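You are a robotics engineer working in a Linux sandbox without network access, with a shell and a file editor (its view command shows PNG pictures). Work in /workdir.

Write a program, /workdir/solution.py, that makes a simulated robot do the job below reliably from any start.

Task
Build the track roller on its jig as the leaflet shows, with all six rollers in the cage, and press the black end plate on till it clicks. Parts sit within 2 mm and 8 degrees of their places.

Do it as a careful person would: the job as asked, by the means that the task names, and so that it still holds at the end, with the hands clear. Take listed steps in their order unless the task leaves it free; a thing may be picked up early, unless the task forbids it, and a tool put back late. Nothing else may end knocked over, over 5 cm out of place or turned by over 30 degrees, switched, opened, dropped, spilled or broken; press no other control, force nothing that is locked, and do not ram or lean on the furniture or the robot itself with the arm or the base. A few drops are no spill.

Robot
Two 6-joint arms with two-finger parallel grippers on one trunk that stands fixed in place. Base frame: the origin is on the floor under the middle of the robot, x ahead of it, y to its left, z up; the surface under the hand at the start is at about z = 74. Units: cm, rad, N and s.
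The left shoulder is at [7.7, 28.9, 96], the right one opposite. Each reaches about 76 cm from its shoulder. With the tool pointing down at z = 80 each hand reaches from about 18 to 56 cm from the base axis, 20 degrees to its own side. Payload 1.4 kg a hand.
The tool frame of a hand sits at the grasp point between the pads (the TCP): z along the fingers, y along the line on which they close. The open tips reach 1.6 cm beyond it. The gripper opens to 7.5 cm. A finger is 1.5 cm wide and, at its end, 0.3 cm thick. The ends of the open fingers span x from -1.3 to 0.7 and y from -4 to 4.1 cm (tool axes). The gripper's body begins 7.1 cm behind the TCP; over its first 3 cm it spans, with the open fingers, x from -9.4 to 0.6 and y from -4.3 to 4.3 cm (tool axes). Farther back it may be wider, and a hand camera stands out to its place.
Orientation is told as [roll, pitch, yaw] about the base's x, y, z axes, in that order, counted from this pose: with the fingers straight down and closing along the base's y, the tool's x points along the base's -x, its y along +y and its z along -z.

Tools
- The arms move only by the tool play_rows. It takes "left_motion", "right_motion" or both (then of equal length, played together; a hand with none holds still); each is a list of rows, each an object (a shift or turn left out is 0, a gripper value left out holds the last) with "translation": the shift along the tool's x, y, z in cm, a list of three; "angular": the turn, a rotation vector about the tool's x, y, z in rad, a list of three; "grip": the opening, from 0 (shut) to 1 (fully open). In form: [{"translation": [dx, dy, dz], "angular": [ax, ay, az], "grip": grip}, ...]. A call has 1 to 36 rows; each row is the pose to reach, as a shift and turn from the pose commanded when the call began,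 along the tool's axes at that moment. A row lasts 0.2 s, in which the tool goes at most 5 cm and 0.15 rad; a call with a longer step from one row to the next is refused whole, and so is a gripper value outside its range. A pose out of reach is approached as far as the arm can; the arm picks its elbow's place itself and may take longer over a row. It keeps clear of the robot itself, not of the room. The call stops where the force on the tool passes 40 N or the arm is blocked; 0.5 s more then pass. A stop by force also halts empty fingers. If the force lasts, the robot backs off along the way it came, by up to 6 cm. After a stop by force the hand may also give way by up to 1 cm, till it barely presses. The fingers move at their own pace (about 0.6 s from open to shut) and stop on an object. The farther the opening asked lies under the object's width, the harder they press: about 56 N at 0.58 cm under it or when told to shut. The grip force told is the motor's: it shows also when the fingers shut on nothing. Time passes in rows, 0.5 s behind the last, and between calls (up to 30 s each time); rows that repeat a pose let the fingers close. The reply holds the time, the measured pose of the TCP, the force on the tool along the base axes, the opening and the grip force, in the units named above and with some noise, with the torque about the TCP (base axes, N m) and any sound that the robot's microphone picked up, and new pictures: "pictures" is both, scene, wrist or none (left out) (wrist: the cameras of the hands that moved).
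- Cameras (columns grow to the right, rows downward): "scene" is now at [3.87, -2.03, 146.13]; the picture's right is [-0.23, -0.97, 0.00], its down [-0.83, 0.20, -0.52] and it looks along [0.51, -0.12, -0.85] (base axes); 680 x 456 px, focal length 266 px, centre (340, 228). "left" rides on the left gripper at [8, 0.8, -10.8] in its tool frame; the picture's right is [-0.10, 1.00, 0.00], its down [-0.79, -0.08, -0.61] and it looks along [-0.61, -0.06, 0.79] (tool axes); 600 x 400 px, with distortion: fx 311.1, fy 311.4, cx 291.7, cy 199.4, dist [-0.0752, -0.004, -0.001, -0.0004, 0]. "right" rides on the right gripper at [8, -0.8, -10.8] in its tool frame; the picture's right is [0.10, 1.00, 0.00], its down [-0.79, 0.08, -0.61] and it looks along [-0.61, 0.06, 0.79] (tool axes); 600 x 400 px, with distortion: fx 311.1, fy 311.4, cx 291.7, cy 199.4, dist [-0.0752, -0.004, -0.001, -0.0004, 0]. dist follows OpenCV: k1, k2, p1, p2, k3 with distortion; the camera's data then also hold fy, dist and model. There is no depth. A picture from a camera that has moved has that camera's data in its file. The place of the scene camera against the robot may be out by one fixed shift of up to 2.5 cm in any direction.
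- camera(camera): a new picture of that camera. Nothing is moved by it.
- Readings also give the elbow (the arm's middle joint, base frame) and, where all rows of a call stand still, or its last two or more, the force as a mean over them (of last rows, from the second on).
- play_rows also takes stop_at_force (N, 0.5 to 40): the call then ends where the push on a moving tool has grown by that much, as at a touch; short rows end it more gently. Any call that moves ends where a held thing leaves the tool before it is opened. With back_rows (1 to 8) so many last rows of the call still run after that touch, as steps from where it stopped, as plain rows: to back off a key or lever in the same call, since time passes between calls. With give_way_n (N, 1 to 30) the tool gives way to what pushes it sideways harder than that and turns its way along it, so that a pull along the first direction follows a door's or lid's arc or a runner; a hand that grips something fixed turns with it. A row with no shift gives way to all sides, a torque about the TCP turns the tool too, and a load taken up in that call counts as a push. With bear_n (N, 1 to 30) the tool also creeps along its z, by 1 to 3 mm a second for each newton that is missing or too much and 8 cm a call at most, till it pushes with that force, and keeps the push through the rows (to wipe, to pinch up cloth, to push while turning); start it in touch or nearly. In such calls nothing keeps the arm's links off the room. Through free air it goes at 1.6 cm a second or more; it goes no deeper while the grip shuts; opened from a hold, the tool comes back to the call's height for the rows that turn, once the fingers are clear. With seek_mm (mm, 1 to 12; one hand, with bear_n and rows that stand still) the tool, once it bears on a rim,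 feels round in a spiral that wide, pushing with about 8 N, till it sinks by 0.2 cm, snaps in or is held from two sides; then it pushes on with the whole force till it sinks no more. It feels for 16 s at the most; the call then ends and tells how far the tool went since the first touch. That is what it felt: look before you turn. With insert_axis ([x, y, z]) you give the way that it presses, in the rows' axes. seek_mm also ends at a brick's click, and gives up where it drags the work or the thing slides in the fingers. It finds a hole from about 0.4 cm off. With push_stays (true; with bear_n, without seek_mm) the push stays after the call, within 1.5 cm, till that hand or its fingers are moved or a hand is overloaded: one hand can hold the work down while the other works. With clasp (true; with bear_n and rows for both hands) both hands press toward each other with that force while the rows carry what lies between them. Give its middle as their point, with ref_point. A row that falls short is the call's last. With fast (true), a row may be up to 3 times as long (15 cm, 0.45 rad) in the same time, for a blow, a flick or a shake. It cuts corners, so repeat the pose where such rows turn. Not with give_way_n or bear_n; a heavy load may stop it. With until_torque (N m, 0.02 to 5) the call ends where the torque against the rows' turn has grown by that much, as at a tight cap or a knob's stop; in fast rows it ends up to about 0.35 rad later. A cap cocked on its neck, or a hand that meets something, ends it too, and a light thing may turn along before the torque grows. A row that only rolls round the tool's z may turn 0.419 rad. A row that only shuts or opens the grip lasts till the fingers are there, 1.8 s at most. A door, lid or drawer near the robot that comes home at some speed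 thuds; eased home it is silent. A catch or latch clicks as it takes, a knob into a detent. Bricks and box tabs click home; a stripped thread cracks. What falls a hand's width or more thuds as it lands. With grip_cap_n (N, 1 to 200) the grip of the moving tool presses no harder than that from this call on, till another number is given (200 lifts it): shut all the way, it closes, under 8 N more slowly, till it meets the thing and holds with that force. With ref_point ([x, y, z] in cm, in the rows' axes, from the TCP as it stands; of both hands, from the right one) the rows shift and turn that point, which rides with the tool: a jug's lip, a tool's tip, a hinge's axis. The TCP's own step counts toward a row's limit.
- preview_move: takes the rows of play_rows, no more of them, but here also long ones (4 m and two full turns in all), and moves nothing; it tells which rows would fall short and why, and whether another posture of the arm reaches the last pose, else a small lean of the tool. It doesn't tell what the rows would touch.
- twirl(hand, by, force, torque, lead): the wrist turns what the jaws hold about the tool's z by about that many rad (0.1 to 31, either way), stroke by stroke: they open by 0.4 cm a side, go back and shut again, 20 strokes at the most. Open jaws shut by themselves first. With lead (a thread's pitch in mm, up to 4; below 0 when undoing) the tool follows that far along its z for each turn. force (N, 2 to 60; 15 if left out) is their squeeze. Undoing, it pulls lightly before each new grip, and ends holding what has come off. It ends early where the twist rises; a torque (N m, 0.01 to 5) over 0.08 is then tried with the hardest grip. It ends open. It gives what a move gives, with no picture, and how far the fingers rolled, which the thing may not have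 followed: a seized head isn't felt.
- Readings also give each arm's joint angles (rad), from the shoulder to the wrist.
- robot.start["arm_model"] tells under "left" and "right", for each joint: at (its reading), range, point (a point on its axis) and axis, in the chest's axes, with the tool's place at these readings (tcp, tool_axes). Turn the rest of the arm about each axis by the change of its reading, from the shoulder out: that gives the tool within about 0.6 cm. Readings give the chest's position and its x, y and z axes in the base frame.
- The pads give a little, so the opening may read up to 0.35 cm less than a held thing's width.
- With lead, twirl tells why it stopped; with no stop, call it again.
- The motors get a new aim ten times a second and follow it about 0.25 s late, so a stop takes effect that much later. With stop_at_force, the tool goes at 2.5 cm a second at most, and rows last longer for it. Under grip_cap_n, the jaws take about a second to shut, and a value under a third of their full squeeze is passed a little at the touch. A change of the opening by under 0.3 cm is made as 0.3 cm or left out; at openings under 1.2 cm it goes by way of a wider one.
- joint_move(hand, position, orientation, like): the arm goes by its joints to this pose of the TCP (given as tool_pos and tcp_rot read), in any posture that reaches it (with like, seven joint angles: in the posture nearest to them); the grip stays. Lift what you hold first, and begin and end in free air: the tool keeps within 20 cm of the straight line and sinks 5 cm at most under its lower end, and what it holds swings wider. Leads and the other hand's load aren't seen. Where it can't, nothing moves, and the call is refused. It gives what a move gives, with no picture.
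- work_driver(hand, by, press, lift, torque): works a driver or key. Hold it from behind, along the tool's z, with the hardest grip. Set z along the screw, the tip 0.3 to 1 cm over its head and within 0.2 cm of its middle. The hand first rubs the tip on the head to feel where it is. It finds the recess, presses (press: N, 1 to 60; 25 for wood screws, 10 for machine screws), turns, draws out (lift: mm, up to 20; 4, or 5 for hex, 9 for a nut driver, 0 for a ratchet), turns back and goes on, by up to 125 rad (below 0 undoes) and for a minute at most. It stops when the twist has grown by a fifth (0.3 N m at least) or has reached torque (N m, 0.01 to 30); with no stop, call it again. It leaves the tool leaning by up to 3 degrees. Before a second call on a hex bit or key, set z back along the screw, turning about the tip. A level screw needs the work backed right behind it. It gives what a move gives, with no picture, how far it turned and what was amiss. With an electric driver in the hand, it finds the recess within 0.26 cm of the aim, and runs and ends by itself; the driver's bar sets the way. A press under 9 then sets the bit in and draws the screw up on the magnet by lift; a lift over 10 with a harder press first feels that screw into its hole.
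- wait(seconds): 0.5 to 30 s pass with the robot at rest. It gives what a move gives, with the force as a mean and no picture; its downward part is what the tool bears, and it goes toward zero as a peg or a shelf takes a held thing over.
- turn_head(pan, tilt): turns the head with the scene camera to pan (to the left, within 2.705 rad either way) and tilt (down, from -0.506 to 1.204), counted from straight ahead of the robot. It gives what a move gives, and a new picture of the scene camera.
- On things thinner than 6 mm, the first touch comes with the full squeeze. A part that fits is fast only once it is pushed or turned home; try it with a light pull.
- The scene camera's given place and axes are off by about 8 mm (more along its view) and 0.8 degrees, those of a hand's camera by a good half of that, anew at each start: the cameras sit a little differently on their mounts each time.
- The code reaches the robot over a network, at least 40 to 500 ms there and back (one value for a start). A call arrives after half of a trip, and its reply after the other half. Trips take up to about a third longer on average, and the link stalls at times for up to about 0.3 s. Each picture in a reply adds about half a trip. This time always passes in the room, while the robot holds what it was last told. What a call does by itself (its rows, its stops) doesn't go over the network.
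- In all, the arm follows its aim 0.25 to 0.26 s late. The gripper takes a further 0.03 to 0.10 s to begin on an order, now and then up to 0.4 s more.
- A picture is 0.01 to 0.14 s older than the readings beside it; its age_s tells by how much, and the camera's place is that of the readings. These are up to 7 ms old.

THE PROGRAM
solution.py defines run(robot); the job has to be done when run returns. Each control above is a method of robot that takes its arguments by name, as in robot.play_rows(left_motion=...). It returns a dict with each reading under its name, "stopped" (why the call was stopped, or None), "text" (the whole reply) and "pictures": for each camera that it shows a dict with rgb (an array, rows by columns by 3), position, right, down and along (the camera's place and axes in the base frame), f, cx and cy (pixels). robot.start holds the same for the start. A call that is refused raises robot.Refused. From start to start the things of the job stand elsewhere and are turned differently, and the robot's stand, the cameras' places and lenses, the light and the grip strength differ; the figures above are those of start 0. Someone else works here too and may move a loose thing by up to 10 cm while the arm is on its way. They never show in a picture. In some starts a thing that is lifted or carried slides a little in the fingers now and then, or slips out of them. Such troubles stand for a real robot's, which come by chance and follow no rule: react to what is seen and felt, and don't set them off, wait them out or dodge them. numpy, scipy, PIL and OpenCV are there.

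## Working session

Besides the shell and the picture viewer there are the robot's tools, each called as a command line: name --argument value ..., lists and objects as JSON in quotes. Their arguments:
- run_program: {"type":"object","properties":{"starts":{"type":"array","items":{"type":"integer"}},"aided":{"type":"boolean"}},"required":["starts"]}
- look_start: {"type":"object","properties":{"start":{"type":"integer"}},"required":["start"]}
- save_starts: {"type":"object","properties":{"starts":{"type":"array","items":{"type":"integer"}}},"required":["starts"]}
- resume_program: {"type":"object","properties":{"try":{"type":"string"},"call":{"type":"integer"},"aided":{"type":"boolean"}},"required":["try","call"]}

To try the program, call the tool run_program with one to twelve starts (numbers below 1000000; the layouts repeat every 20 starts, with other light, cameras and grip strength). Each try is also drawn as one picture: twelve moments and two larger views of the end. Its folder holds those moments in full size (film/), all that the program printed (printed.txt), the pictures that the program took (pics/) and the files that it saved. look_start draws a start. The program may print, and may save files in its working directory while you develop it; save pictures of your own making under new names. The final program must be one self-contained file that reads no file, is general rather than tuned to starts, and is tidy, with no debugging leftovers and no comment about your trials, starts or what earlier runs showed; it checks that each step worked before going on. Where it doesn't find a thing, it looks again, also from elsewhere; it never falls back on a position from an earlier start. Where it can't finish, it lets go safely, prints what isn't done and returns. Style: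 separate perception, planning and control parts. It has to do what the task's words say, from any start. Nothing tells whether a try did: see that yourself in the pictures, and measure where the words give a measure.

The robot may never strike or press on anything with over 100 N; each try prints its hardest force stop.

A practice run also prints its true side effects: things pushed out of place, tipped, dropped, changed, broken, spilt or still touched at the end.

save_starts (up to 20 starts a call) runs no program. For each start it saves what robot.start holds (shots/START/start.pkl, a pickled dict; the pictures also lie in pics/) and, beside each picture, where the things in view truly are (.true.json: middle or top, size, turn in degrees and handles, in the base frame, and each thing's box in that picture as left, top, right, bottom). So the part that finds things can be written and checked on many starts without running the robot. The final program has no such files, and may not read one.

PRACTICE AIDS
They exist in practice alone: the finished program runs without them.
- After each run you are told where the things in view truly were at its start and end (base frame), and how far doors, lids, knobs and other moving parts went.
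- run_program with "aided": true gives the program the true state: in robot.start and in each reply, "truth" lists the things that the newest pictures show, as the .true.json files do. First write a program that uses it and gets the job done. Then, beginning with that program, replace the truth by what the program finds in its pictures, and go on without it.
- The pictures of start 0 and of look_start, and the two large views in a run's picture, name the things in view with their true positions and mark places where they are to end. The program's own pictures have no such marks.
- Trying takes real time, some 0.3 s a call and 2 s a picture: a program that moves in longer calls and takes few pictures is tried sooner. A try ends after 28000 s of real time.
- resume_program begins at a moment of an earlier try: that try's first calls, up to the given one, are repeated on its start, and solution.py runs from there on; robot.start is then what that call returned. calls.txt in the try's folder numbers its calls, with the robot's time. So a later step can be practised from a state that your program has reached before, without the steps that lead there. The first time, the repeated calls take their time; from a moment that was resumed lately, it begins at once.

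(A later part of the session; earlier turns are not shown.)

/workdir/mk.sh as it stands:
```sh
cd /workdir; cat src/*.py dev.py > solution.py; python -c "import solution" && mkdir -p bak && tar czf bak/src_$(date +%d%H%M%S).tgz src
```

```bash
cd /workdir && cat src/g_arm.py && sh mk.sh && echo built
```

```text
# ======================================================================================
# Control: moving the arms
# ======================================================================================


class Mishap(Exception):
    """A step went wrong in a way that another attempt may mend."""


class Arm:
    """Moves one arm along joint paths and makes up for the friction in its joints.

    Each joint is commanded ahead by what it trails, and exact poses are always entered
    from the same side. What is left of the error goes into the believed command.
    """

    TRAIL = np.array([0.004, 0.020, 0.010, 0.008, 0.010, 0.014])
    SIDEWAYS = np.array([1.0, 0, 0, 0, 1.0, 1.0])
    WIND_UP = 0.018
    ROWS_A_CALL = 36

    def __init__(self, robot, side):
        self.robot, self.side = robot, side
        self.kin = Kinematics(robot.start, side)
        self.grip, self.clicks = 1.0, 0
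        self.read(robot.start)
        self.forget_command()

    def read(self, reply):
        tool = shift(reply[self.side + "_tool_pos"])
        tool[:3, :3] = Rotation.from_euler("xyz", reply[self.side + "_tcp_rot"]).as_matrix()
        self.angles = self.kin.angles(tool @ FINGERS_DOWN)
        self.width = float(reply[self.side + "_width"])
        self.clicks += any(sound in str(reply.get("heard")) for sound in ("snap", "click"))
        self.reply = reply

    def forget_command(self):
        """After a stop the command is unknown: take it to be where the arm is."""
        self.command, self.goal = self.angles.copy(), self.angles.copy()
        self.course = np.zeros(6)

    def send(self, steps, **options):
        rows = [{"translation": step[:3].tolist(), "angular": step[3:].tolist(), "grip": self.grip}
                for step in steps]
        try:
            self.read(self.robot.play_rows(**{self.side + "_motion": rows}, **options))
        except self.robot.Refused as refusal:
            self.forget_command()
            raise Mishap(f"a move was refused: {refusal}") from refusal

    def press(self, force, back):
        """Bears along the fingers till something clicks, then eases the command back till
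        the tool has come away by back."""
        clicks = self.clicks
        for _ in range(2):
            self.send(np.zeros((25, 6)), bear_n=force)
            dbg('  bear', self.reply[self.side + '_contact_force'], self.reply[self.side + '_tool_pos'], self.reply.get('heard')) #dbg
            if self.clicks > clicks or self.reply["stopped"]:
                break
        pressed = self.kin.tool(self.angles)
        for _ in range(24):
            self.send(np.outer([0.4, 0.8, 1.2], np.r_[-Z, 0, 0, 0]))
            if step_between(pressed, self.kin.tool(self.angles))[2] < -back:
                break
        dbg('  back', self.reply[self.side + '_contact_force'], self.reply[self.side + '_tool_pos']) #dbg
        self.forget_command()

    def play(self, commands, **options):
        """Plays rows of joint commands. Tells whether they ran to their end."""
        commands = [row for start, end in zip([self.command] + commands, commands)
                    for row in self.rows_between(start, end, 4.4, 0.135)]
        for first in range(0, len(commands), self.ROWS_A_CALL):
            part = commands[first:first + self.ROWS_A_CALL]
            start = self.kin.tool(self.command)
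            steps = [step_between(start, pose) for pose in self.kin.tool(np.array(part))]
            self.send(steps, **options)
            self.command = np.array(part[-1])
            short = ("out of reach" in self.reply["text"]
                     and np.abs(self.angles - self.command).max() > 0.06)
            if self.reply["stopped"] or short:
                self.forget_command()
                return False
        return True

    def rows_between(self, start, end, pace, swing=0.075):
        """Joint rows from start to end, with at most pace cm and swing rad in each."""
        step = step_between(self.kin.tool(start), self.kin.tool(end))
        count = max(np.linalg.norm(step[:3]) / pace, np.linalg.norm(step[3:]) / swing,
                    np.abs(end - start).max() / swing)
        return list(np.linspace(start, end, int(count) + 2)[1:])

    def follow(self, rows, learn=0.0, **options):
        """Goes through joint rows, and makes up for that share of the error at the end."""
        commands, run = [], np.zeros(6)
        for row in rows:
            move = row - self.goal
            course = np.where(np.abs(move) > 4e-4, np.sign(move), self.course)
            run = np.where(course == self.course, run, 0) + np.abs(move)
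            self.goal, self.course = row, course
            commands.append(row + course * self.TRAIL)
        if not self.play(commands + commands[-1:], **options):
            return False
        self.command = self.command + np.where(run > 0.012, self.angles - self.goal, 0) * learn
        return True


class Hand:
    """An arm together with its model: it goes to true poses, grips and looks."""

    def __init__(self, robot, side):
        self.robot, self.side, self.arm = robot, side, Arm(robot, side)
        stated = stated_pose(robot.start["pictures"][side])
        self.model = ArmModel(self.arm.kin, invert(self.arm.kin.tool(self.arm.angles)) @ stated)
        self.rest = np.array([0.95 if side == "left" else -0.95, -0.15, 1.55, 1.6, 0, 0])
        self.load, self.errand = None, self.tool

    @property
    def tool(self):
        return self.model.tool(self.arm.angles)

    @property
    def aim(self):
        return self.model.tool(self.arm.goal)

    def angles(self, tools):
        return self.arm.kin.confine(self.model.angles(tools), 0.005)

    def picture(self):
        self.arm.play([self.arm.command], pictures="wrist")
        return self.arm.reply["pictures"][self.side], self.arm.angles, self.arm.width

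    def view(self, picture=None):
        picture, angles, width = picture or self.picture()
        dbg(pose=self.model.camera(angles), tool=self.model.tool(angles), width=width, load=self.load and (self.load.kind.name, self.load.pose)) #dbg
        return View(picture, self.model.camera(angles),
                    [hand_blocker(self.model.tool(angles), width + 0.1), self.model.in_platform])

    @property
    def holds(self):
        return self.load is not None and self.arm.width > self.load.kind.grip_width - 0.6

    @property
    def carried(self):
        """The held part, where it now is in the room."""
        return Thing(self.load.kind, self.tool @ self.load.pose)

    def follow(self, rows, learn=1.0, **options):
        self.errand = self.model.tool(rows[-1])
        ran = self.arm.follow(rows, learn, **options)
        if self.load and not self.holds:
            raise Mishap(f"the {self.load.kind.name} left the fingers")
        if not ran:
            reason = self.arm.reply["stopped"] or "out of reach"
            raise Mishap(f"the {self.side} arm was stopped: {reason}")

    def line(self, start, end, pace):
        """Joint rows along the straight line between two sets of angles."""
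        first = self.model.tool(start)
        step = step_between(first, self.model.tool(end))
        shares = np.linspace(0, 1, int(np.linalg.norm(step[:3]) / pace) + 2)[1:]
        rows = self.angles(np.array([first @ nudge(share * step) for share in shares]))
        rows += np.outer(shares, end - rows[-1]) + np.outer(1 - shares, start - self.angles(first))
        return list(np.where(Arm.SIDEWAYS, start + np.outer(shares, end - start), rows))

    def above(self, angles, height=RISE):
        """The angles that lift the tool by height, slanting away from the platform if that
        is close. But for this, the joints that move the tool sideways stay as they are."""
        lifted = shift(height * Z) @ self.model.tool(angles)
        out = min(stand_off(self.model, lifted, skin(self.arm.width, self.load)), height)
        return self.angles(shift(out * X) @ lifted) + Arm.SIDEWAYS * (angles - self.angles(lifted))

    def rise(self, height):
        self.follow(self.line(self.arm.goal, self.above(self.arm.goal, max(height, 0)), 0.6), 0.0)

    def stroke(self, tool, pace=0.35, slant=0 * Z):
        """Goes down to a pose. The joints that move the tool sideways are left alone, but for
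        making up the level offset slant."""
        end = self.angles(tool)
        end = np.where(Arm.SIDEWAYS, self.arm.goal + end - self.angles(shift(slant) @ tool), end)
        self.follow(self.line(self.arm.goal, end, pace), 0.0)

    def enter(self, tool, learn=1.0):
        """Comes down to a nearby pose, with each joint arriving from its usual side."""
        end = self.angles(tool)
        top, wind_up = self.above(end), Arm.SIDEWAYS * Arm.WIND_UP
        below = place_of(tool)[2] + RISE - place_of(self.aim)[2]
        start = self.above(self.arm.goal, max(below - 1, 0))
        self.follow(self.line(self.arm.goal, start, 0.8)
                    + self.arm.rows_between(start, top - wind_up, 1.0)
                    + [top - share * wind_up for share in (1, 0.6, 0.25, 0)]
                    + self.line(top, end, 0.4), learn)

    def settle(self, tool, tolerance=0.05):
        """Enters a pose over again until the motors read that the fingertips are there."""
        for attempt in range(5):
            self.enter(tool, 0.5 if attempt else 1.0)
            off = apart(carry(self.tool, TIP * Z), carry(tool, TIP * Z))
            if off < tolerance * (1 + attempt / 3):
                return

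    def open(self, opening):
        self.load = None
        self.move_fingers(opening)

    def move_fingers(self, opening, **options):
        self.arm.grip = opening / FULL_OPENING
        self.arm.play([self.arm.command] * 3, **options)
built
```

```bash
cd /workdir && sed -n 1,380p src/h_job.py
```

```text
class Mover:
    """Gets the hands about. One works at a time, while the other is parked."""

    def __init__(self, hands, bench):
        self.hands, self.bench, self.hand = hands, bench, None
        self.planner = Planner(bench, {side: hand.model for side, hand in hands.items()})

    @property
    def side(self):
        return self.hand and self.hand.side

    def use(self, side):
        if side != self.side:
            self.park()
            self.hand = self.hands[side]
        return self.hand

    def park(self):
        if self.hand:
            self.go(self.hand.rest)
            self.hand = None

    def go(self, angles):
        hand = self.hand
        hand.follow(self.planner.route(hand.side, hand.arm.goal, angles, hand.arm.width, hand.load))

    def approach(self, tool, opening=None):
        """Travels to a pose and comes down into it, with the fingers set to opening if given."""
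        self.go(self.hand.above(self.hand.angles(tool)))
        if opening is not None:
            self.hand.open(opening)
        self.hand.enter(tool)

    def poise(self, side, tool, height, opening):
        """Brings a hand down into a pose, after checking on its place from a height above it."""
        hand, above = self.use(side), shift(height * Z) @ tool
        self.approach(above, opening)
        self.look()
        hand.settle(above, 0.08)
        hand.stroke(tool)
        return hand

    def look(self):
        """A view from where the hand is. If it shows the jig, the arm's model learns from it."""
        hand = self.hand
        picture = hand.picture()
        fit = sight_jig(hand.view(picture), self.bench, bodies([hand.carried] if hand.load else []))
        if fit and fit.seen > 0.45 and fit.support > 0.7:
            hand.model.learn(picture[1], self.bench.jig, fit)
        return hand.view(picture)

    def look_at(self, point, reach=0.0, without=None, avoid=()):
        """A steep, close view of a point, not from the places in avoid; None if out of reach."""
        side, tool = self.planner.viewpoint(point, reach, self.side, without, avoid)
        if side is None:
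            return None
        self.use(side)
        self.approach(tool, FULL_OPENING)
        return self.look()


# ======================================================================================
# Control: looking for things
# ======================================================================================


class Stuck(Exception):
    """The job can't go on."""


class Head:
    """The head camera. Its first sight of the jig sets the room's frame."""

    AIMS = ((0.0, 1.1), (0.3, 1.0), (-0.3, 1.0), (0.0, 0.9))

    def __init__(self, robot):
        self.robot, self.error = robot, np.eye(4)

    def view(self, pan, tilt):
        picture = self.robot.turn_head(pan=pan, tilt=tilt)["pictures"]["scene"]
        return View(picture, self.error @ stated_pose(picture))

    def first_look(self):
        """The bench, as the first view that has the jig in it shows it."""
        for aim in self.AIMS:
            view = self.view(*aim)
            seen = find_jig(view)
            if seen is not None:
                seen = seen @ turn(2, np.pi * (seen[0, 0] < 0))
                jig = upright(np.r_[place_of(seen)[:2], TABLE], heading_of(seen))
                self.error = jig @ invert(seen)
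                view.pose = self.error @ view.pose
                return Bench(view, jig)
        raise Stuck("the jig is not to be seen")


class Scout:
    """Finds the parts on the bench, and checks those on the jig."""

    def __init__(self, head, mover):
        self.head, self.mover, self.bench = head, mover, mover.bench
        self.rng = np.random.default_rng(0)

    def tour(self, side, count):
        """Pictures of the jig from all round."""
        hand, pictures = self.mover.use(side), []
        hand.open(FULL_OPENING)
        for tool in self.mover.planner.tour(side, count, self.rng):
            self.mover.approach(tool)
            pictures.append(hand.picture())
        return pictures

    def calibrate(self, side):
        """Learns where a hand truly is from a tour round the jig. Gives the tour's views."""
        hand, jig, pictures = self.mover.hands[side], self.bench.jig, []
        for _ in range(3):
            pictures += self.tour(side, 10)
            mount = find_fingers([picture for picture, _, _ in pictures], hand.model.bare_mount)
            if mount is not None:
                break
        else:
            raise Stuck(f"the {side} camera doesn't show its fingers")
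        hand.model.bare_mount = mount
        for picture in pictures:
            fit = sight_jig_roughly(hand.view(picture), jig, anywhere=not hand.model.sights)
            if fit:
                hand.model.learn(picture[1], jig, fit)
        dbg('calibrated', side, len(hand.model.sights), np.std([step_between(jig, hand.model.camera(q) @ s) for q, s, w in hand.model.sights], 0) * [10, 10, 10, 57, 57, 57]) #dbg
        if len(hand.model.sights) < 5:
            raise Stuck(f"the {side} camera doesn't show the jig")
        return [hand.view(picture) for picture in pictures]

    def examine(self, thing):
        """Looks at a suspected part from close by. Gives the part, or None if it isn't there.
        Beyond the bay, other jobs' things may pass for a roller. And a part that couldn't be
        taken may only seem to stand upright."""
        bench = self.bench
        view = self.mover.look_at(thing.foot + thing.kind.height * Z,
                                  without=thing, avoid=bench.vain_looks(thing))
        bench.forget(thing)
        if view is None:
            return None
        found = recognise(view, bench, thing, 2.0)
        if found and found.part is ROLLER and bench.beyond_bay(found.foot) > 1.5:
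            found = self.pinpoint(found.as_part) and found
        if found and found.kind is not FALLEN_ROLLER and bench.failures_at(found.foot) > 1:
            closer = self.pinpoint(found)
            if closer and closer.askew and (found.kind is not ROLLER or lean_of(closer.pose) > 0.3):
                return closer
        if found:
            bench.confirm(found)
        else:
            bench.refuted.append((thing, view.eye))
        bench.review(view, thing.foot)
        return found

    def survey_from_head(self, aims):
        self.mover.park()
        for aim in aims:
            self.bench.survey(TopView([self.head.view(*aim)], (44, 0), 48))

    def searches(self):
        """Searches ever more thoroughly. Yields how good a suspect is then worth a look."""
        yield 0.5
        self.survey_from_head(Head.AIMS[:1])
        yield 0.35
        for point in self.mover.planner.sweep():
            view = self.mover.look_at(point)
            if view:
                self.bench.survey(TopView([view], point, 18))
                yield 0.4
        for side, hand in self.mover.hands.items():
            self.bench.survey_jig([hand.view(picture) for picture in self.tour(side, 8)])
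            yield 0.35
        self.survey_from_head(Head.AIMS[1:3])
        yield from (0.25, 0.15, 0.08)

    def find(self, kind):
        """A loose part of the kind, seen from close by."""
        found = self.trace()
        if found and (found.askew or found.part is kind):
            return found
        for least in self.searches():
            for _ in range(4):
                things = self.bench.likeliest(kind)
                found = things and self.bench.credit(things[0]) > least and self.examine(things[0])
                if found:
                    return found
        axis, further = self.bench.axis, [] if kind is ROLLER else self.mover.planner.sweep()
        for point in sorted(further + [axis], key=partial(apart, axis)):
            found = self.rummage(kind, point)
            if found:
                return found
        raise Stuck(f"no {kind.name} is to be found")

    def trace(self):
        """Looks for the lost part where it left the fingers. Gives it, or None."""
        bench = self.bench
        lost, bench.lost = bench.lost, None
        if lost is None:
            return None
        if apart(lost.middle, bench.axis) < 6:
            return self.rummage(lost.part, bench.axis)
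        return (self.examine(Thing(lost.part, upright(bench.ground(lost.middle))))
                or self.rummage(lost.part, lost.middle))

    def rummage(self, kind, point):
        """A part that lies in whatever way near the point, or None."""
        bench, search = self.bench, self.search_round(kind, point, 7 if kind is ROLLER else 11)
        for _ in range(4 if search else 0):
            guess, found = search.best(), None
            if guess.score < 0.03:
                break
            ground = bench.ground(guess.middle)
            flat = guess.middle[2] - ground[2] < kind.height / 2 + 0.3
            if flat and (kind is ROLLER or lean_of(guess.pose) < 0.3):
                found = self.examine(Thing(kind, upright(ground)))
            if found is None and (kind is ROLLER or guess.askew or not flat):
                found = self.pinpoint(guess)
            if found and bench.failures_at(found.foot) < 3:
                return found
        return None

    def pinpoint(self, guess):
        """The part that close views from all round show about where the guess has it, or None."""
        search = self.search_round(guess.kind, guess.middle, 1.2)
        found = search and search.best()
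        return found if found and found.score > 0.1 else None

    def search_round(self, kind, point, reach):
        views = list(self.views_round(point, 4, reach))
        dbg(search=dict(kind=kind.name, point=point, reach=reach, poses=[v.pose for v in views], jig=self.bench.jig, block=self.bench.block, built=[(t.kind.name, t.pose) for t in self.bench.built])) #dbg
        return Rummage(views, self.bench, kind, point, reach) if views else None

    def views_round(self, point, count, reach=0.0, tied=False):
        """Steep views of a point from different sides, tied to the jig where they show it.
        tied: leave out the others."""
        bench, eyes = self.bench, []
        for _ in range(count):
            view = self.mover.look_at(np.r_[point[:2], TABLE + 5], reach, avoid=eyes)
            if view is None:
                return
            eyes.append(view.eye)
            jig = sight_jig(view, bench)
            if jig:
                view.pose = bench.jig @ invert(jig.pose) @ view.pose
                if not bench.missing(TYRE):
                    bench.turn_cage(sight_cage(view, bench.jig, bench))
            if jig or not tied:
                yield view

    def inspect(self, kind):
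        """The part that is on the jig at or over one of its seats, or None. That a roller
        stands proud has to show in two views."""
        amiss = []
        for view in self.views_round(self.bench.axis, 3, tied=True):
            seats = self.bench.seats(kind)
            found = sight_work(view, self.bench, kind, seats)
            if found and is_seated(found, seats):
                return found
            amiss += [found] if found else []
        twice = [thing for thing in amiss
                 if sum(apart(thing.foot, other.foot) < 0.4 for other in amiss) > 1]
        return next(iter(twice if kind is ROLLER else amiss), None)

    def recount(self):
        """Notes exactly where the rollers stand, and strikes out those not seen to be seated."""
        bench, views = self.bench, list(self.views_round(self.bench.axis, 3, tied=True))
        for roller in bench.rollers:
            pose = sight_seated_roller(views, bench, roller)
            if pose is None:
                bench.built.remove(roller)
                bench.lost = roller
            else:
                roller.pose = pose


# ======================================================================================
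# Control: handling parts
# ======================================================================================


class Handler:
    """Takes parts, puts them down, fits them on the jig and presses them home."""

    def __init__(self, mover):
        self.mover, self.bench = mover, mover.bench

    @property
    def hand(self):
        return self.mover.hand

    def aim_at(self, thing, tilt):
        """Brings the open fingers over a part, by sight. Gives the pose for gripping it, and
        the fingers' offset from there."""
        hand, kind, known = self.hand, thing.kind, thing.foot
        grasp = grasp_pose(kind, known, heading_of(thing.pose), tilt)
        above = (kind.height - kind.grip_height + 0.9) * way_up(grasp)
        self.mover.approach(shift(above) @ grasp, kind.opening)
        for attempt in range(4):
            view = hand.view() if attempt else self.mover.look()
            pose = relocate(view, self.bench, thing)
            if pose is None:
                self.bench.failures.append(known)
                raise Mishap(f"the {kind.name} is no longer there")
            thing.pose = triangulate(view, pose, known)
            grasp = grasp_pose(kind, thing.foot, heading_of(thing.pose), tilt)
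            dbg('  off', 10 * (place_of(hand.tool) - place_of(grasp) - above)) #dbg
            if apart(place_of(hand.tool), place_of(grasp) + above) < 0.1 + 0.03 * attempt:
                break
            hand.settle(shift(above) @ grasp, 0.07)
        return grasp, above

    def take(self, thing, move):
        """Grips a part, notes how it sits in the fingers, and lifts it."""
        hand, kind, (yaw, tilt) = self.mover.use(move.side), thing.kind, move.take
        dbg('TAKE', kind.name, thing.foot, move.side, round(move.cost, 1), np.degrees(move.take), np.degrees(move.put)) #dbg
        thing.pose = upright(thing.foot, yaw)
        grasp, above = self.aim_at(thing, tilt)
        hand.stroke(grasp, slant=above * (1, 1, 0))
        hand.move_fingers(0)
        dbg('  shut', hand.arm.width, 10 * (place_of(hand.tool) - place_of(grasp))) #dbg
        if not -0.45 < hand.arm.width - kind.grip_width < 0.25:
            hand.open(kind.opening)
            self.bench.failures.append(thing.foot)
            raise Mishap(f"the fingers missed the {kind.name}")
        hand.load = Thing(kind, invert(hand.tool) @ thing.pose)
        hand.load.pose[1, 3] = 0
        if kind is not FALLEN_ROLLER:
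            self.note_load(hand.view(), False)
        self.bench.forget(thing)
        self.bench.lost = None
        hand.rise(kind.height + 0.5)

    def note_load(self, view, loose):
        """Notes how the view shows the held part to sit in the fingers. Tells whether it does."""
        hand = self.hand
        pose = sight_load(view, hand.load.kind, hand.carried.pose, loose, bodies(self.bench.built))
        if pose is not None:
            hand.load.pose = invert(hand.tool) @ pose
        return pose is not None

    def set_down(self, move):
        """Puts the held part on the table, standing it up if the move is meant to."""
        hand, (yaw, tilt) = self.hand, move.put
        kind, spot = hand.load.kind, place_of(move.goal)
        if tilt == move.take[1]:
            tool = upright(spot, yaw) @ invert(hand.load.pose)
        else:
            kind, tool = ROLLER, righted_pose(move.take[1], spot, yaw, tilt)
        self.mover.approach(shift(1.0 * Z) @ tool)
        hand.stroke(shift(-0.15 * Z) @ tool, 0.2)
        dbg('  down', spot, 10 * (place_of(hand.tool) - place_of(tool))) #dbg
        hand.view() #dbg
        hand.open(kind.opening)
        self.bench.confirm(Thing(kind, upright(spot, yaw), sure=True))
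        hand.rise(kind.height + 1.0)

    def rescue(self, thing):
        """Lifts a part from where it lies awkwardly, and puts it on the table. Tells whether
        there is a way to."""
        kind, (side, grasp) = thing.part, self.mover.planner.rescue(thing)
        if side is None:
            return False
        hand = self.mover.poise(side, grasp, kind.radius + 1.0, rescue_opening(kind))
        self.bench.lose(thing)
        hand.view() #dbg
        hand.move_fingers(0)
        dbg('RESCUE', thing.kind.name, side, 'shut', hand.arm.width, 10 * (place_of(hand.tool) - place_of(grasp))) #dbg
        hand.view() #dbg
        if hand.arm.width < 2 * kind.radius - 0.6:
            hand.open(rescue_opening(kind))
            raise Mishap(f"the fingers missed the {thing.kind.name}")
        hand.load = Thing(kind, invert(hand.tool) @ thing.as_part.pose)
        hand.rise(kind.radius + 2.5)
        self.unload()
        return True
```

```bash
cd /workdir && sed -n 380,740p src/h_job.py
```

```text
    def shove(self, thing):
        """Pushes a roller out of a tight spot. Tells whether there is a way to."""
        side, stroke = self.mover.planner.shoving(thing)
        if side is None:
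            return False
        hand, way = self.mover.poise(side, stroke[0], 2.0, 0), place_of(stroke[1] - stroke[0])
        self.bench.lose(thing, 0.7 * way)
        dbg('SHOVE', thing.kind.name, side, thing.middle - self.bench.axis, way) #dbg
        hand.view() #dbg
        hand.follow(list(hand.angles(shift(np.linspace(0 * Z, way, 25)) @ stroke[0])), 0.0)
        hand.view() #dbg
        hand.rise(3.0)
        return True

    def unload(self):
        """Puts the held part on a free spot, where it may still have to tip onto its foot."""
        hand, kind = self.hand, self.hand.load.kind
        tool = self.mover.planner.unloading(hand.side, hand.load)
        if tool is None:
            raise Stuck(f"there is no room for the {kind.name}")
        self.mover.approach(shift(1.0 * Z) @ tool)
        hand.stroke(shift(-0.1 * Z) @ tool, 0.2)
        self.bench.lost = hand.carried
        dbg('  unload', np.degrees(lean_of(hand.carried.pose)), hand.carried.middle) #dbg
        hand.view() #dbg
        hand.open(rescue_opening(kind))
        hand.rise(2 * kind.radius + 1.0)

    def align(self, goal, loose):
        """Brings the held part just above the work, by sight. Gives the tool's pose with
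        the part at the goal."""
        hand, bench, kind = self.hand, self.bench, self.hand.load.kind
        above = (TABLE + kind.entry + 0.55 - goal[2, 3]) * Z
        margin = 0.9 if kind is ROLLER else 0.3
        self.mover.approach(shift(above + margin * Z) @ goal @ invert(hand.load.pose))
        turned, seen = 0.0, False
        for attempt in range(6):
            view = hand.view() if attempt or not loose else self.mover.look()
            seen |= self.note_load(view, loose and not seen)
            if attempt > 1 and not seen:
                raise Mishap(f"the {kind.name} sits awry in the fingers")
            jig = sight_jig(view, bench, bodies([hand.carried]))
            frame = jig.pose if jig else bench.jig
            if kind is ROLLER:
                turned = sight_cage(view, frame, bench, bodies([hand.carried])) or turned
                tyre = sight_tyre(view, frame, bodies([hand.carried, bench.built[0]]))
                frame = shift((0.4 if jig else 1.0) * tyre) @ frame
            wanted = frame @ turn(2, turned) @ invert(bench.jig) @ goal
            tool = wanted @ invert(hand.load.pose)
            off = place_of(invert(wanted) @ hand.carried.pose)
            dbg('  off', 10 * off) #dbg
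            if attempt and seen and np.hypot(*off[:2]) < 0.04 + 0.015 * attempt:
                break
            hand.settle(shift(frame[:3, :3] @ above) @ tool)
        return tool

    def lower(self, tool):
        """Lowers the held part into the work, a little at a time. Tells whether it went in."""
        hand, kind = self.hand, self.hand.load.kind
        depth = kind.entry - kind.seat - kind.fall
        for height in np.r_[np.arange(depth - 0.7, 0.3, -1.1), 0]:
            hand.stroke(shift(height * Z) @ tool)
            short = place_of(hand.tool) - place_of(tool) - height * Z
            dbg('  in', height, 10 * short, hand.arm.reply[hand.side + '_contact_force']) #dbg
            allowed = 0.5 if height else 0.28 if kind is ROLLER else 0.65
            if short[2] > allowed or np.hypot(*short[:2]) > 0.45:
                return False
        return True

    def feel_height(self):
        """Tells by sight how far a roller that was held up is above the rim. If it rests on
        the rim, that shows how far along the line of sight it sits in the fingers."""
        hand = self.hand
        view = hand.view()
        self.note_load(view, False)
        jig = sight_jig(view, self.bench, bodies([hand.carried]))
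        if jig is None:
            return 0.0
        pose = hand.carried.pose
        foot = place_of(invert(jig.pose) @ pose)
        gap = foot[2] - (ROLLER.entry - 0.04)
        dbg('  felt', 10 * gap, foot) #dbg
        if -0.2 < gap < 0.6:
            sight = carry(pose, ROLLER.height * Z) - view.eye
            hand.load.pose = invert(hand.tool) @ shift(-gap * sight / sight[2]) @ pose
        return gap if np.hypot(*foot[:2]) < TYRE.radius else 0.0

    def let_go(self):
        """Opens the fingers. Tells whether the part is down: a roller that hasn't dropped into
        its pocket is caught again."""
        hand, part = self.hand, self.hand.carried
        self.bench.lost = part
        hand.open(release_opening(part.kind))
        if part.kind is ROLLER:
            hand.rise(0.35)
            hand.move_fingers(0)
            dbg('  caught', hand.arm.width, 10 * (place_of(hand.tool)[2] - TABLE)) #dbg
            if hand.arm.width > ROLLER.grip_width - 0.4:
                hand.load = Thing(ROLLER, invert(hand.tool) @ part.pose)
        return hand.load is None

    def insert(self, move):
        """Fits the held part on the jig and lets go of it."""
        hand, kind, loose = self.hand, self.hand.load.kind, True
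        for offset in ((0, 0), (0, 0), (0.1, 0), (-0.1, 0), (0, 0.12), (0, -0.12)):
            goal = upright(place_of(move.goal), move.put[0]) @ shift([*offset, 0])
            loose = (self.lower(self.align(goal, loose))
                     or kind is ROLLER and self.feel_height() < -0.4)
            if loose and self.let_go():
                hand.rise(3.0)
                return
            hand.rise(TABLE + kind.entry + 1.5 - (hand.aim @ hand.load.pose)[2, 3])
        raise Mishap(f"the {kind.name} doesn't go in")

    def turn_work(self, angle):
        """Turns the race by its neck, and with it all that stands on its flange."""
        side, tool = self.mover.planner.over_work(TYRE.seat + TYRE.height + 0.25, WORK_OPENING,
                                                  self.mover.side, angle)
        if side is None:
            return
        hand = self.mover.poise(side, tool, 1.3, WORK_OPENING)
        hand.move_fingers(0)
        dbg('TURN', np.degrees(angle), hand.arm.width, 10 * (place_of(hand.tool) - place_of(tool))) #dbg
        hand.follow(list(hand.angles(tool @ turn(2, np.linspace(0, -angle, 12)))), 0.0)
        dbg('  turned', 10 * (place_of(hand.tool) - place_of(tool)), hand.arm.reply[hand.side + '_contact_force']) #dbg
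        hand.open(WORK_OPENING)
        self.bench.turn_cage(angle)
        hand.rise(2.5)

    def centre_tyre(self, roller):
        """Gently pinches the tyre toward the middle, so that it pushes in a roller that is out."""
        line = unit((roller.foot - self.bench.axis) * (X + Y))
        side, tool = self.mover.planner.over_work(TYRE.seat + TYRE.waist, TYRE.opening,
                                                  self.mover.side, line=line)
        if side is None:
            return
        hand = self.mover.poise(side, shift(-0.1 * line) @ tool, 1.8, TYRE.opening)
        hand.move_fingers(0, grip_cap_n=5)
        dbg('CENTRE', hand.arm.width, np.degrees(np.arcsin(tool[:3, 0] @ line)), 10 * (place_of(hand.tool) - place_of(tool)) @ line) #dbg
        hand.move_fingers(TYRE.opening, grip_cap_n=200)
        hand.rise(3.0)

    def press(self, force):
        """Presses the end plate down with the fingertips."""
        side, tool = self.mover.planner.over_work(END_PLATE.seat + END_PLATE.height, WORK_OPENING,
                                                  self.mover.side)
        if side is None:
            raise Stuck("the end plate can't be reached from above")
        hand = self.mover.poise(side, tool, 1.3, WORK_OPENING)
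        dbg('  touch', 10 * (place_of(hand.tool) - place_of(tool)), hand.arm.reply[hand.side + '_contact_force']) #dbg
        hand.arm.press(force, 2.0)

    def free_hand(self):
        """After a mishap: lifts the hand clear, and puts down what it still holds."""
        hand = self.hand
        if hand is None:
            return
        if hand.load and not hand.holds:
            self.bench.lost, hand.load = hand.carried, None
        hand.rise(2.5)
        if hand.load:
            self.unload()


# ======================================================================================
# The job
# ======================================================================================


class Job:
    """The leaflet's steps, each checked, and tried again if it went wrong."""

    def __init__(self, robot):
        hands = {side: Hand(robot, side) for side in ("right", "left")}
        for hand in hands.values():
            hand.follow(hand.arm.rows_between(hand.arm.goal, hand.rest, 2.5))
        head = Head(robot)
        self.bench = head.first_look()
        self.mover = Mover(hands, self.bench)
        self.planner = self.mover.planner
        self.scout, self.handler = Scout(head, self.mover), Handler(self.mover)
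        self.clicks_before = self.corrections = 0

    def persist(self, step, *arguments):
        """Repeats a step until it tells that it is done."""
        trouble = None
        for _ in range(12):
            try:
                if trouble:
                    self.handler.free_hand()
                trouble = None
                if step(*arguments):
                    return
            except Mishap as mishap:
                trouble = mishap
                if self.mover.hand:
                    self.planner.failures[self.mover.side].append(self.mover.hand.errand)
                dbg('MISHAP', mishap) #dbg
        raise Stuck(trouble or "a step keeps on failing")

    def calibrate(self):
        views = [view for side in self.mover.hands for view in self.scout.calibrate(side)[::2]]
        self.bench.survey_jig(views)
        return True

    def put_aside(self, thing, hemmed_in=()):
        """Moves a part to where it is easier to take, and stands it up if it has fallen. If
        no usual grip will do, other remedies take turns."""
        bench, handler = self.bench, self.handler
        failures, move = bench.failures_at(thing.foot), Move(np.inf)
        if thing.askew:
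            bench.lost = thing
        elif failures < 4:
            if thing.kind is FALLEN_ROLLER:
                move = self.planner.righting(thing)
            if move.cost > Planner.TOO_COSTLY:
                move = self.planner.relay(thing, self.mover.side)
        if move.side:
            handler.take(thing, move)
            handler.set_down(move)
            return
        bench.failures.append(thing.foot)
        remedies = [partial(self.make_room, hemmed_in=hemmed_in), handler.rescue, handler.shove]
        first = failures // 2 + thing.as_part.askew
        if not any(remedies[(first + k) % 3](thing) for k in range(3)):
            raise Mishap(f"the {thing.kind.name} is out of reach")

    def make_room(self, thing, hemmed_in):
        """Puts aside the nearest neighbour of a part, but none of those that are hemmed in
        themselves. Tells whether there is one."""
        hemmed_in += (thing,)
        gaps = {other: apart(other.foot, thing.foot) - thing.kind.radius - other.kind.radius
                for other in self.bench.obstacles() if other not in hemmed_in}
        if min(gaps.values(), default=np.inf) > 5:
            return False
        found = self.scout.examine(min(gaps, key=gaps.get))
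        if found:
            self.put_aside(found, hemmed_in)
        return True

    def clear_jig(self):
        """Moves away a roller that is in the way of the work. Done when there is none."""
        found = self.scout.trace()
        if found and found.askew:
            self.put_aside(found)
            return False
        for thing in self.bench.loose:
            near = apart(thing.foot, self.bench.axis) < 7.5
            if near and thing.part is ROLLER and self.bench.credit(thing) > 0.45:
                found = self.scout.examine(thing)
                if found:
                    self.put_aside(found)
                return False
        return True

    def mount(self, kind):
        """Brings a part a step nearer to its seat. Done when it is seen to sit there."""
        bench, thing = self.bench, None
        if bench.lost and apart(bench.lost.middle, bench.axis) < 6:
            thing = self.scout.inspect(kind)
            if thing and is_seated(thing, bench.seats(kind)):
                bench.build_in(thing)
                return True
            if thing:
                bench.confirm(thing)
        thing = thing or self.scout.find(kind)
        move = self.planner.mounting(thing, self.mover.side)
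        if move.cost > Planner.TOO_COSTLY:
            self.put_aside(thing)
        else:
            self.handler.take(thing, move)
            self.handler.insert(move)
        return False

    def fill_cage(self):
        """Done when a last look shows a roller in every pocket, and none of them far off."""
        while self.bench.missing(ROLLER):
            self.persist(self.mount, ROLLER)
        self.scout.recount()
        return not self.bench.missing(ROLLER) and self.true_up()

    def true_up(self):
        """Turns the work or centres the tyre, if the rollers' play has taken one off its place.
        Tells whether there is nothing more to do."""
        bench, angles = self.bench, np.radians(np.arange(-30, 30, 0.5))
        misses = bench.roller_misses()
        turned = abs(cage_turn(bench.cage.pose, bench.seats(CAGE)[0])) > 0.08
        dbg('MISSES', 10 * misses, 57.3 * cage_turn(bench.cage.pose, bench.seats(CAGE)[0])) #dbg
        if self.corrections == 4 or (misses.max() < ROLLER_TOLERANCE and not turned):
            return True
        self.corrections += 1
        least, angle = min((bench.roller_misses(angle).max(), angle) for angle in angles)
        if turned or least < misses.max() - 0.03:
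            self.handler.turn_work(angle)
        else:
            self.handler.centre_tyre(bench.rollers[misses.argmax()])
        return False

    def press_home(self):
        """Done when the end plate has clicked and is seen in its seat."""
        for _ in range(3):
            self.handler.press(PRESS_FORCE)
            if self.clicks() > self.clicks_before:
                plate = self.scout.inspect(END_PLATE)
                if plate and is_seated(plate, self.bench.seats(END_PLATE)):
                    return True
                raise Stuck("the end plate isn't in its seat")
        raise Stuck("the end plate doesn't click")

    def clicks(self):
        return sum(hand.arm.clicks for hand in self.mover.hands.values())

    def build(self):
        self.persist(self.calibrate)
        self.persist(self.clear_jig)
        for kind in (RACE, CAGE, TYRE):
            self.persist(self.mount, kind)
        self.persist(self.fill_cage)
        self.clicks_before = self.clicks()
        self.persist(self.mount, END_PLATE)
        self.persist(self.press_home)

    def withdraw(self):
        """Puts down what is held and takes the hands away from the work."""
        self.handler.free_hand()
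        self.mover.park()
        return True

    def undone(self):
        missing = [f"{self.bench.missing(kind)} x {kind.name}"
                   for kind in PARTS if self.bench.missing(kind)]
        if missing:
            return "not fitted: " + ", ".join(missing)
        return "the end plate is not pressed home"


def run(robot):
    try:
        job = Job(robot)
    except (Stuck, Mishap) as trouble:
        print(f"Nothing is done: {trouble}.")
        return
    try:
        job.build()
        print("The track roller is built.")
    except Stuck as trouble:
        print(f"Not done: {trouble}; {job.undone()}.")
    try:
        job.persist(job.withdraw)
    except Stuck as trouble:
        print(f"The hands are not clear: {trouble}.")
```

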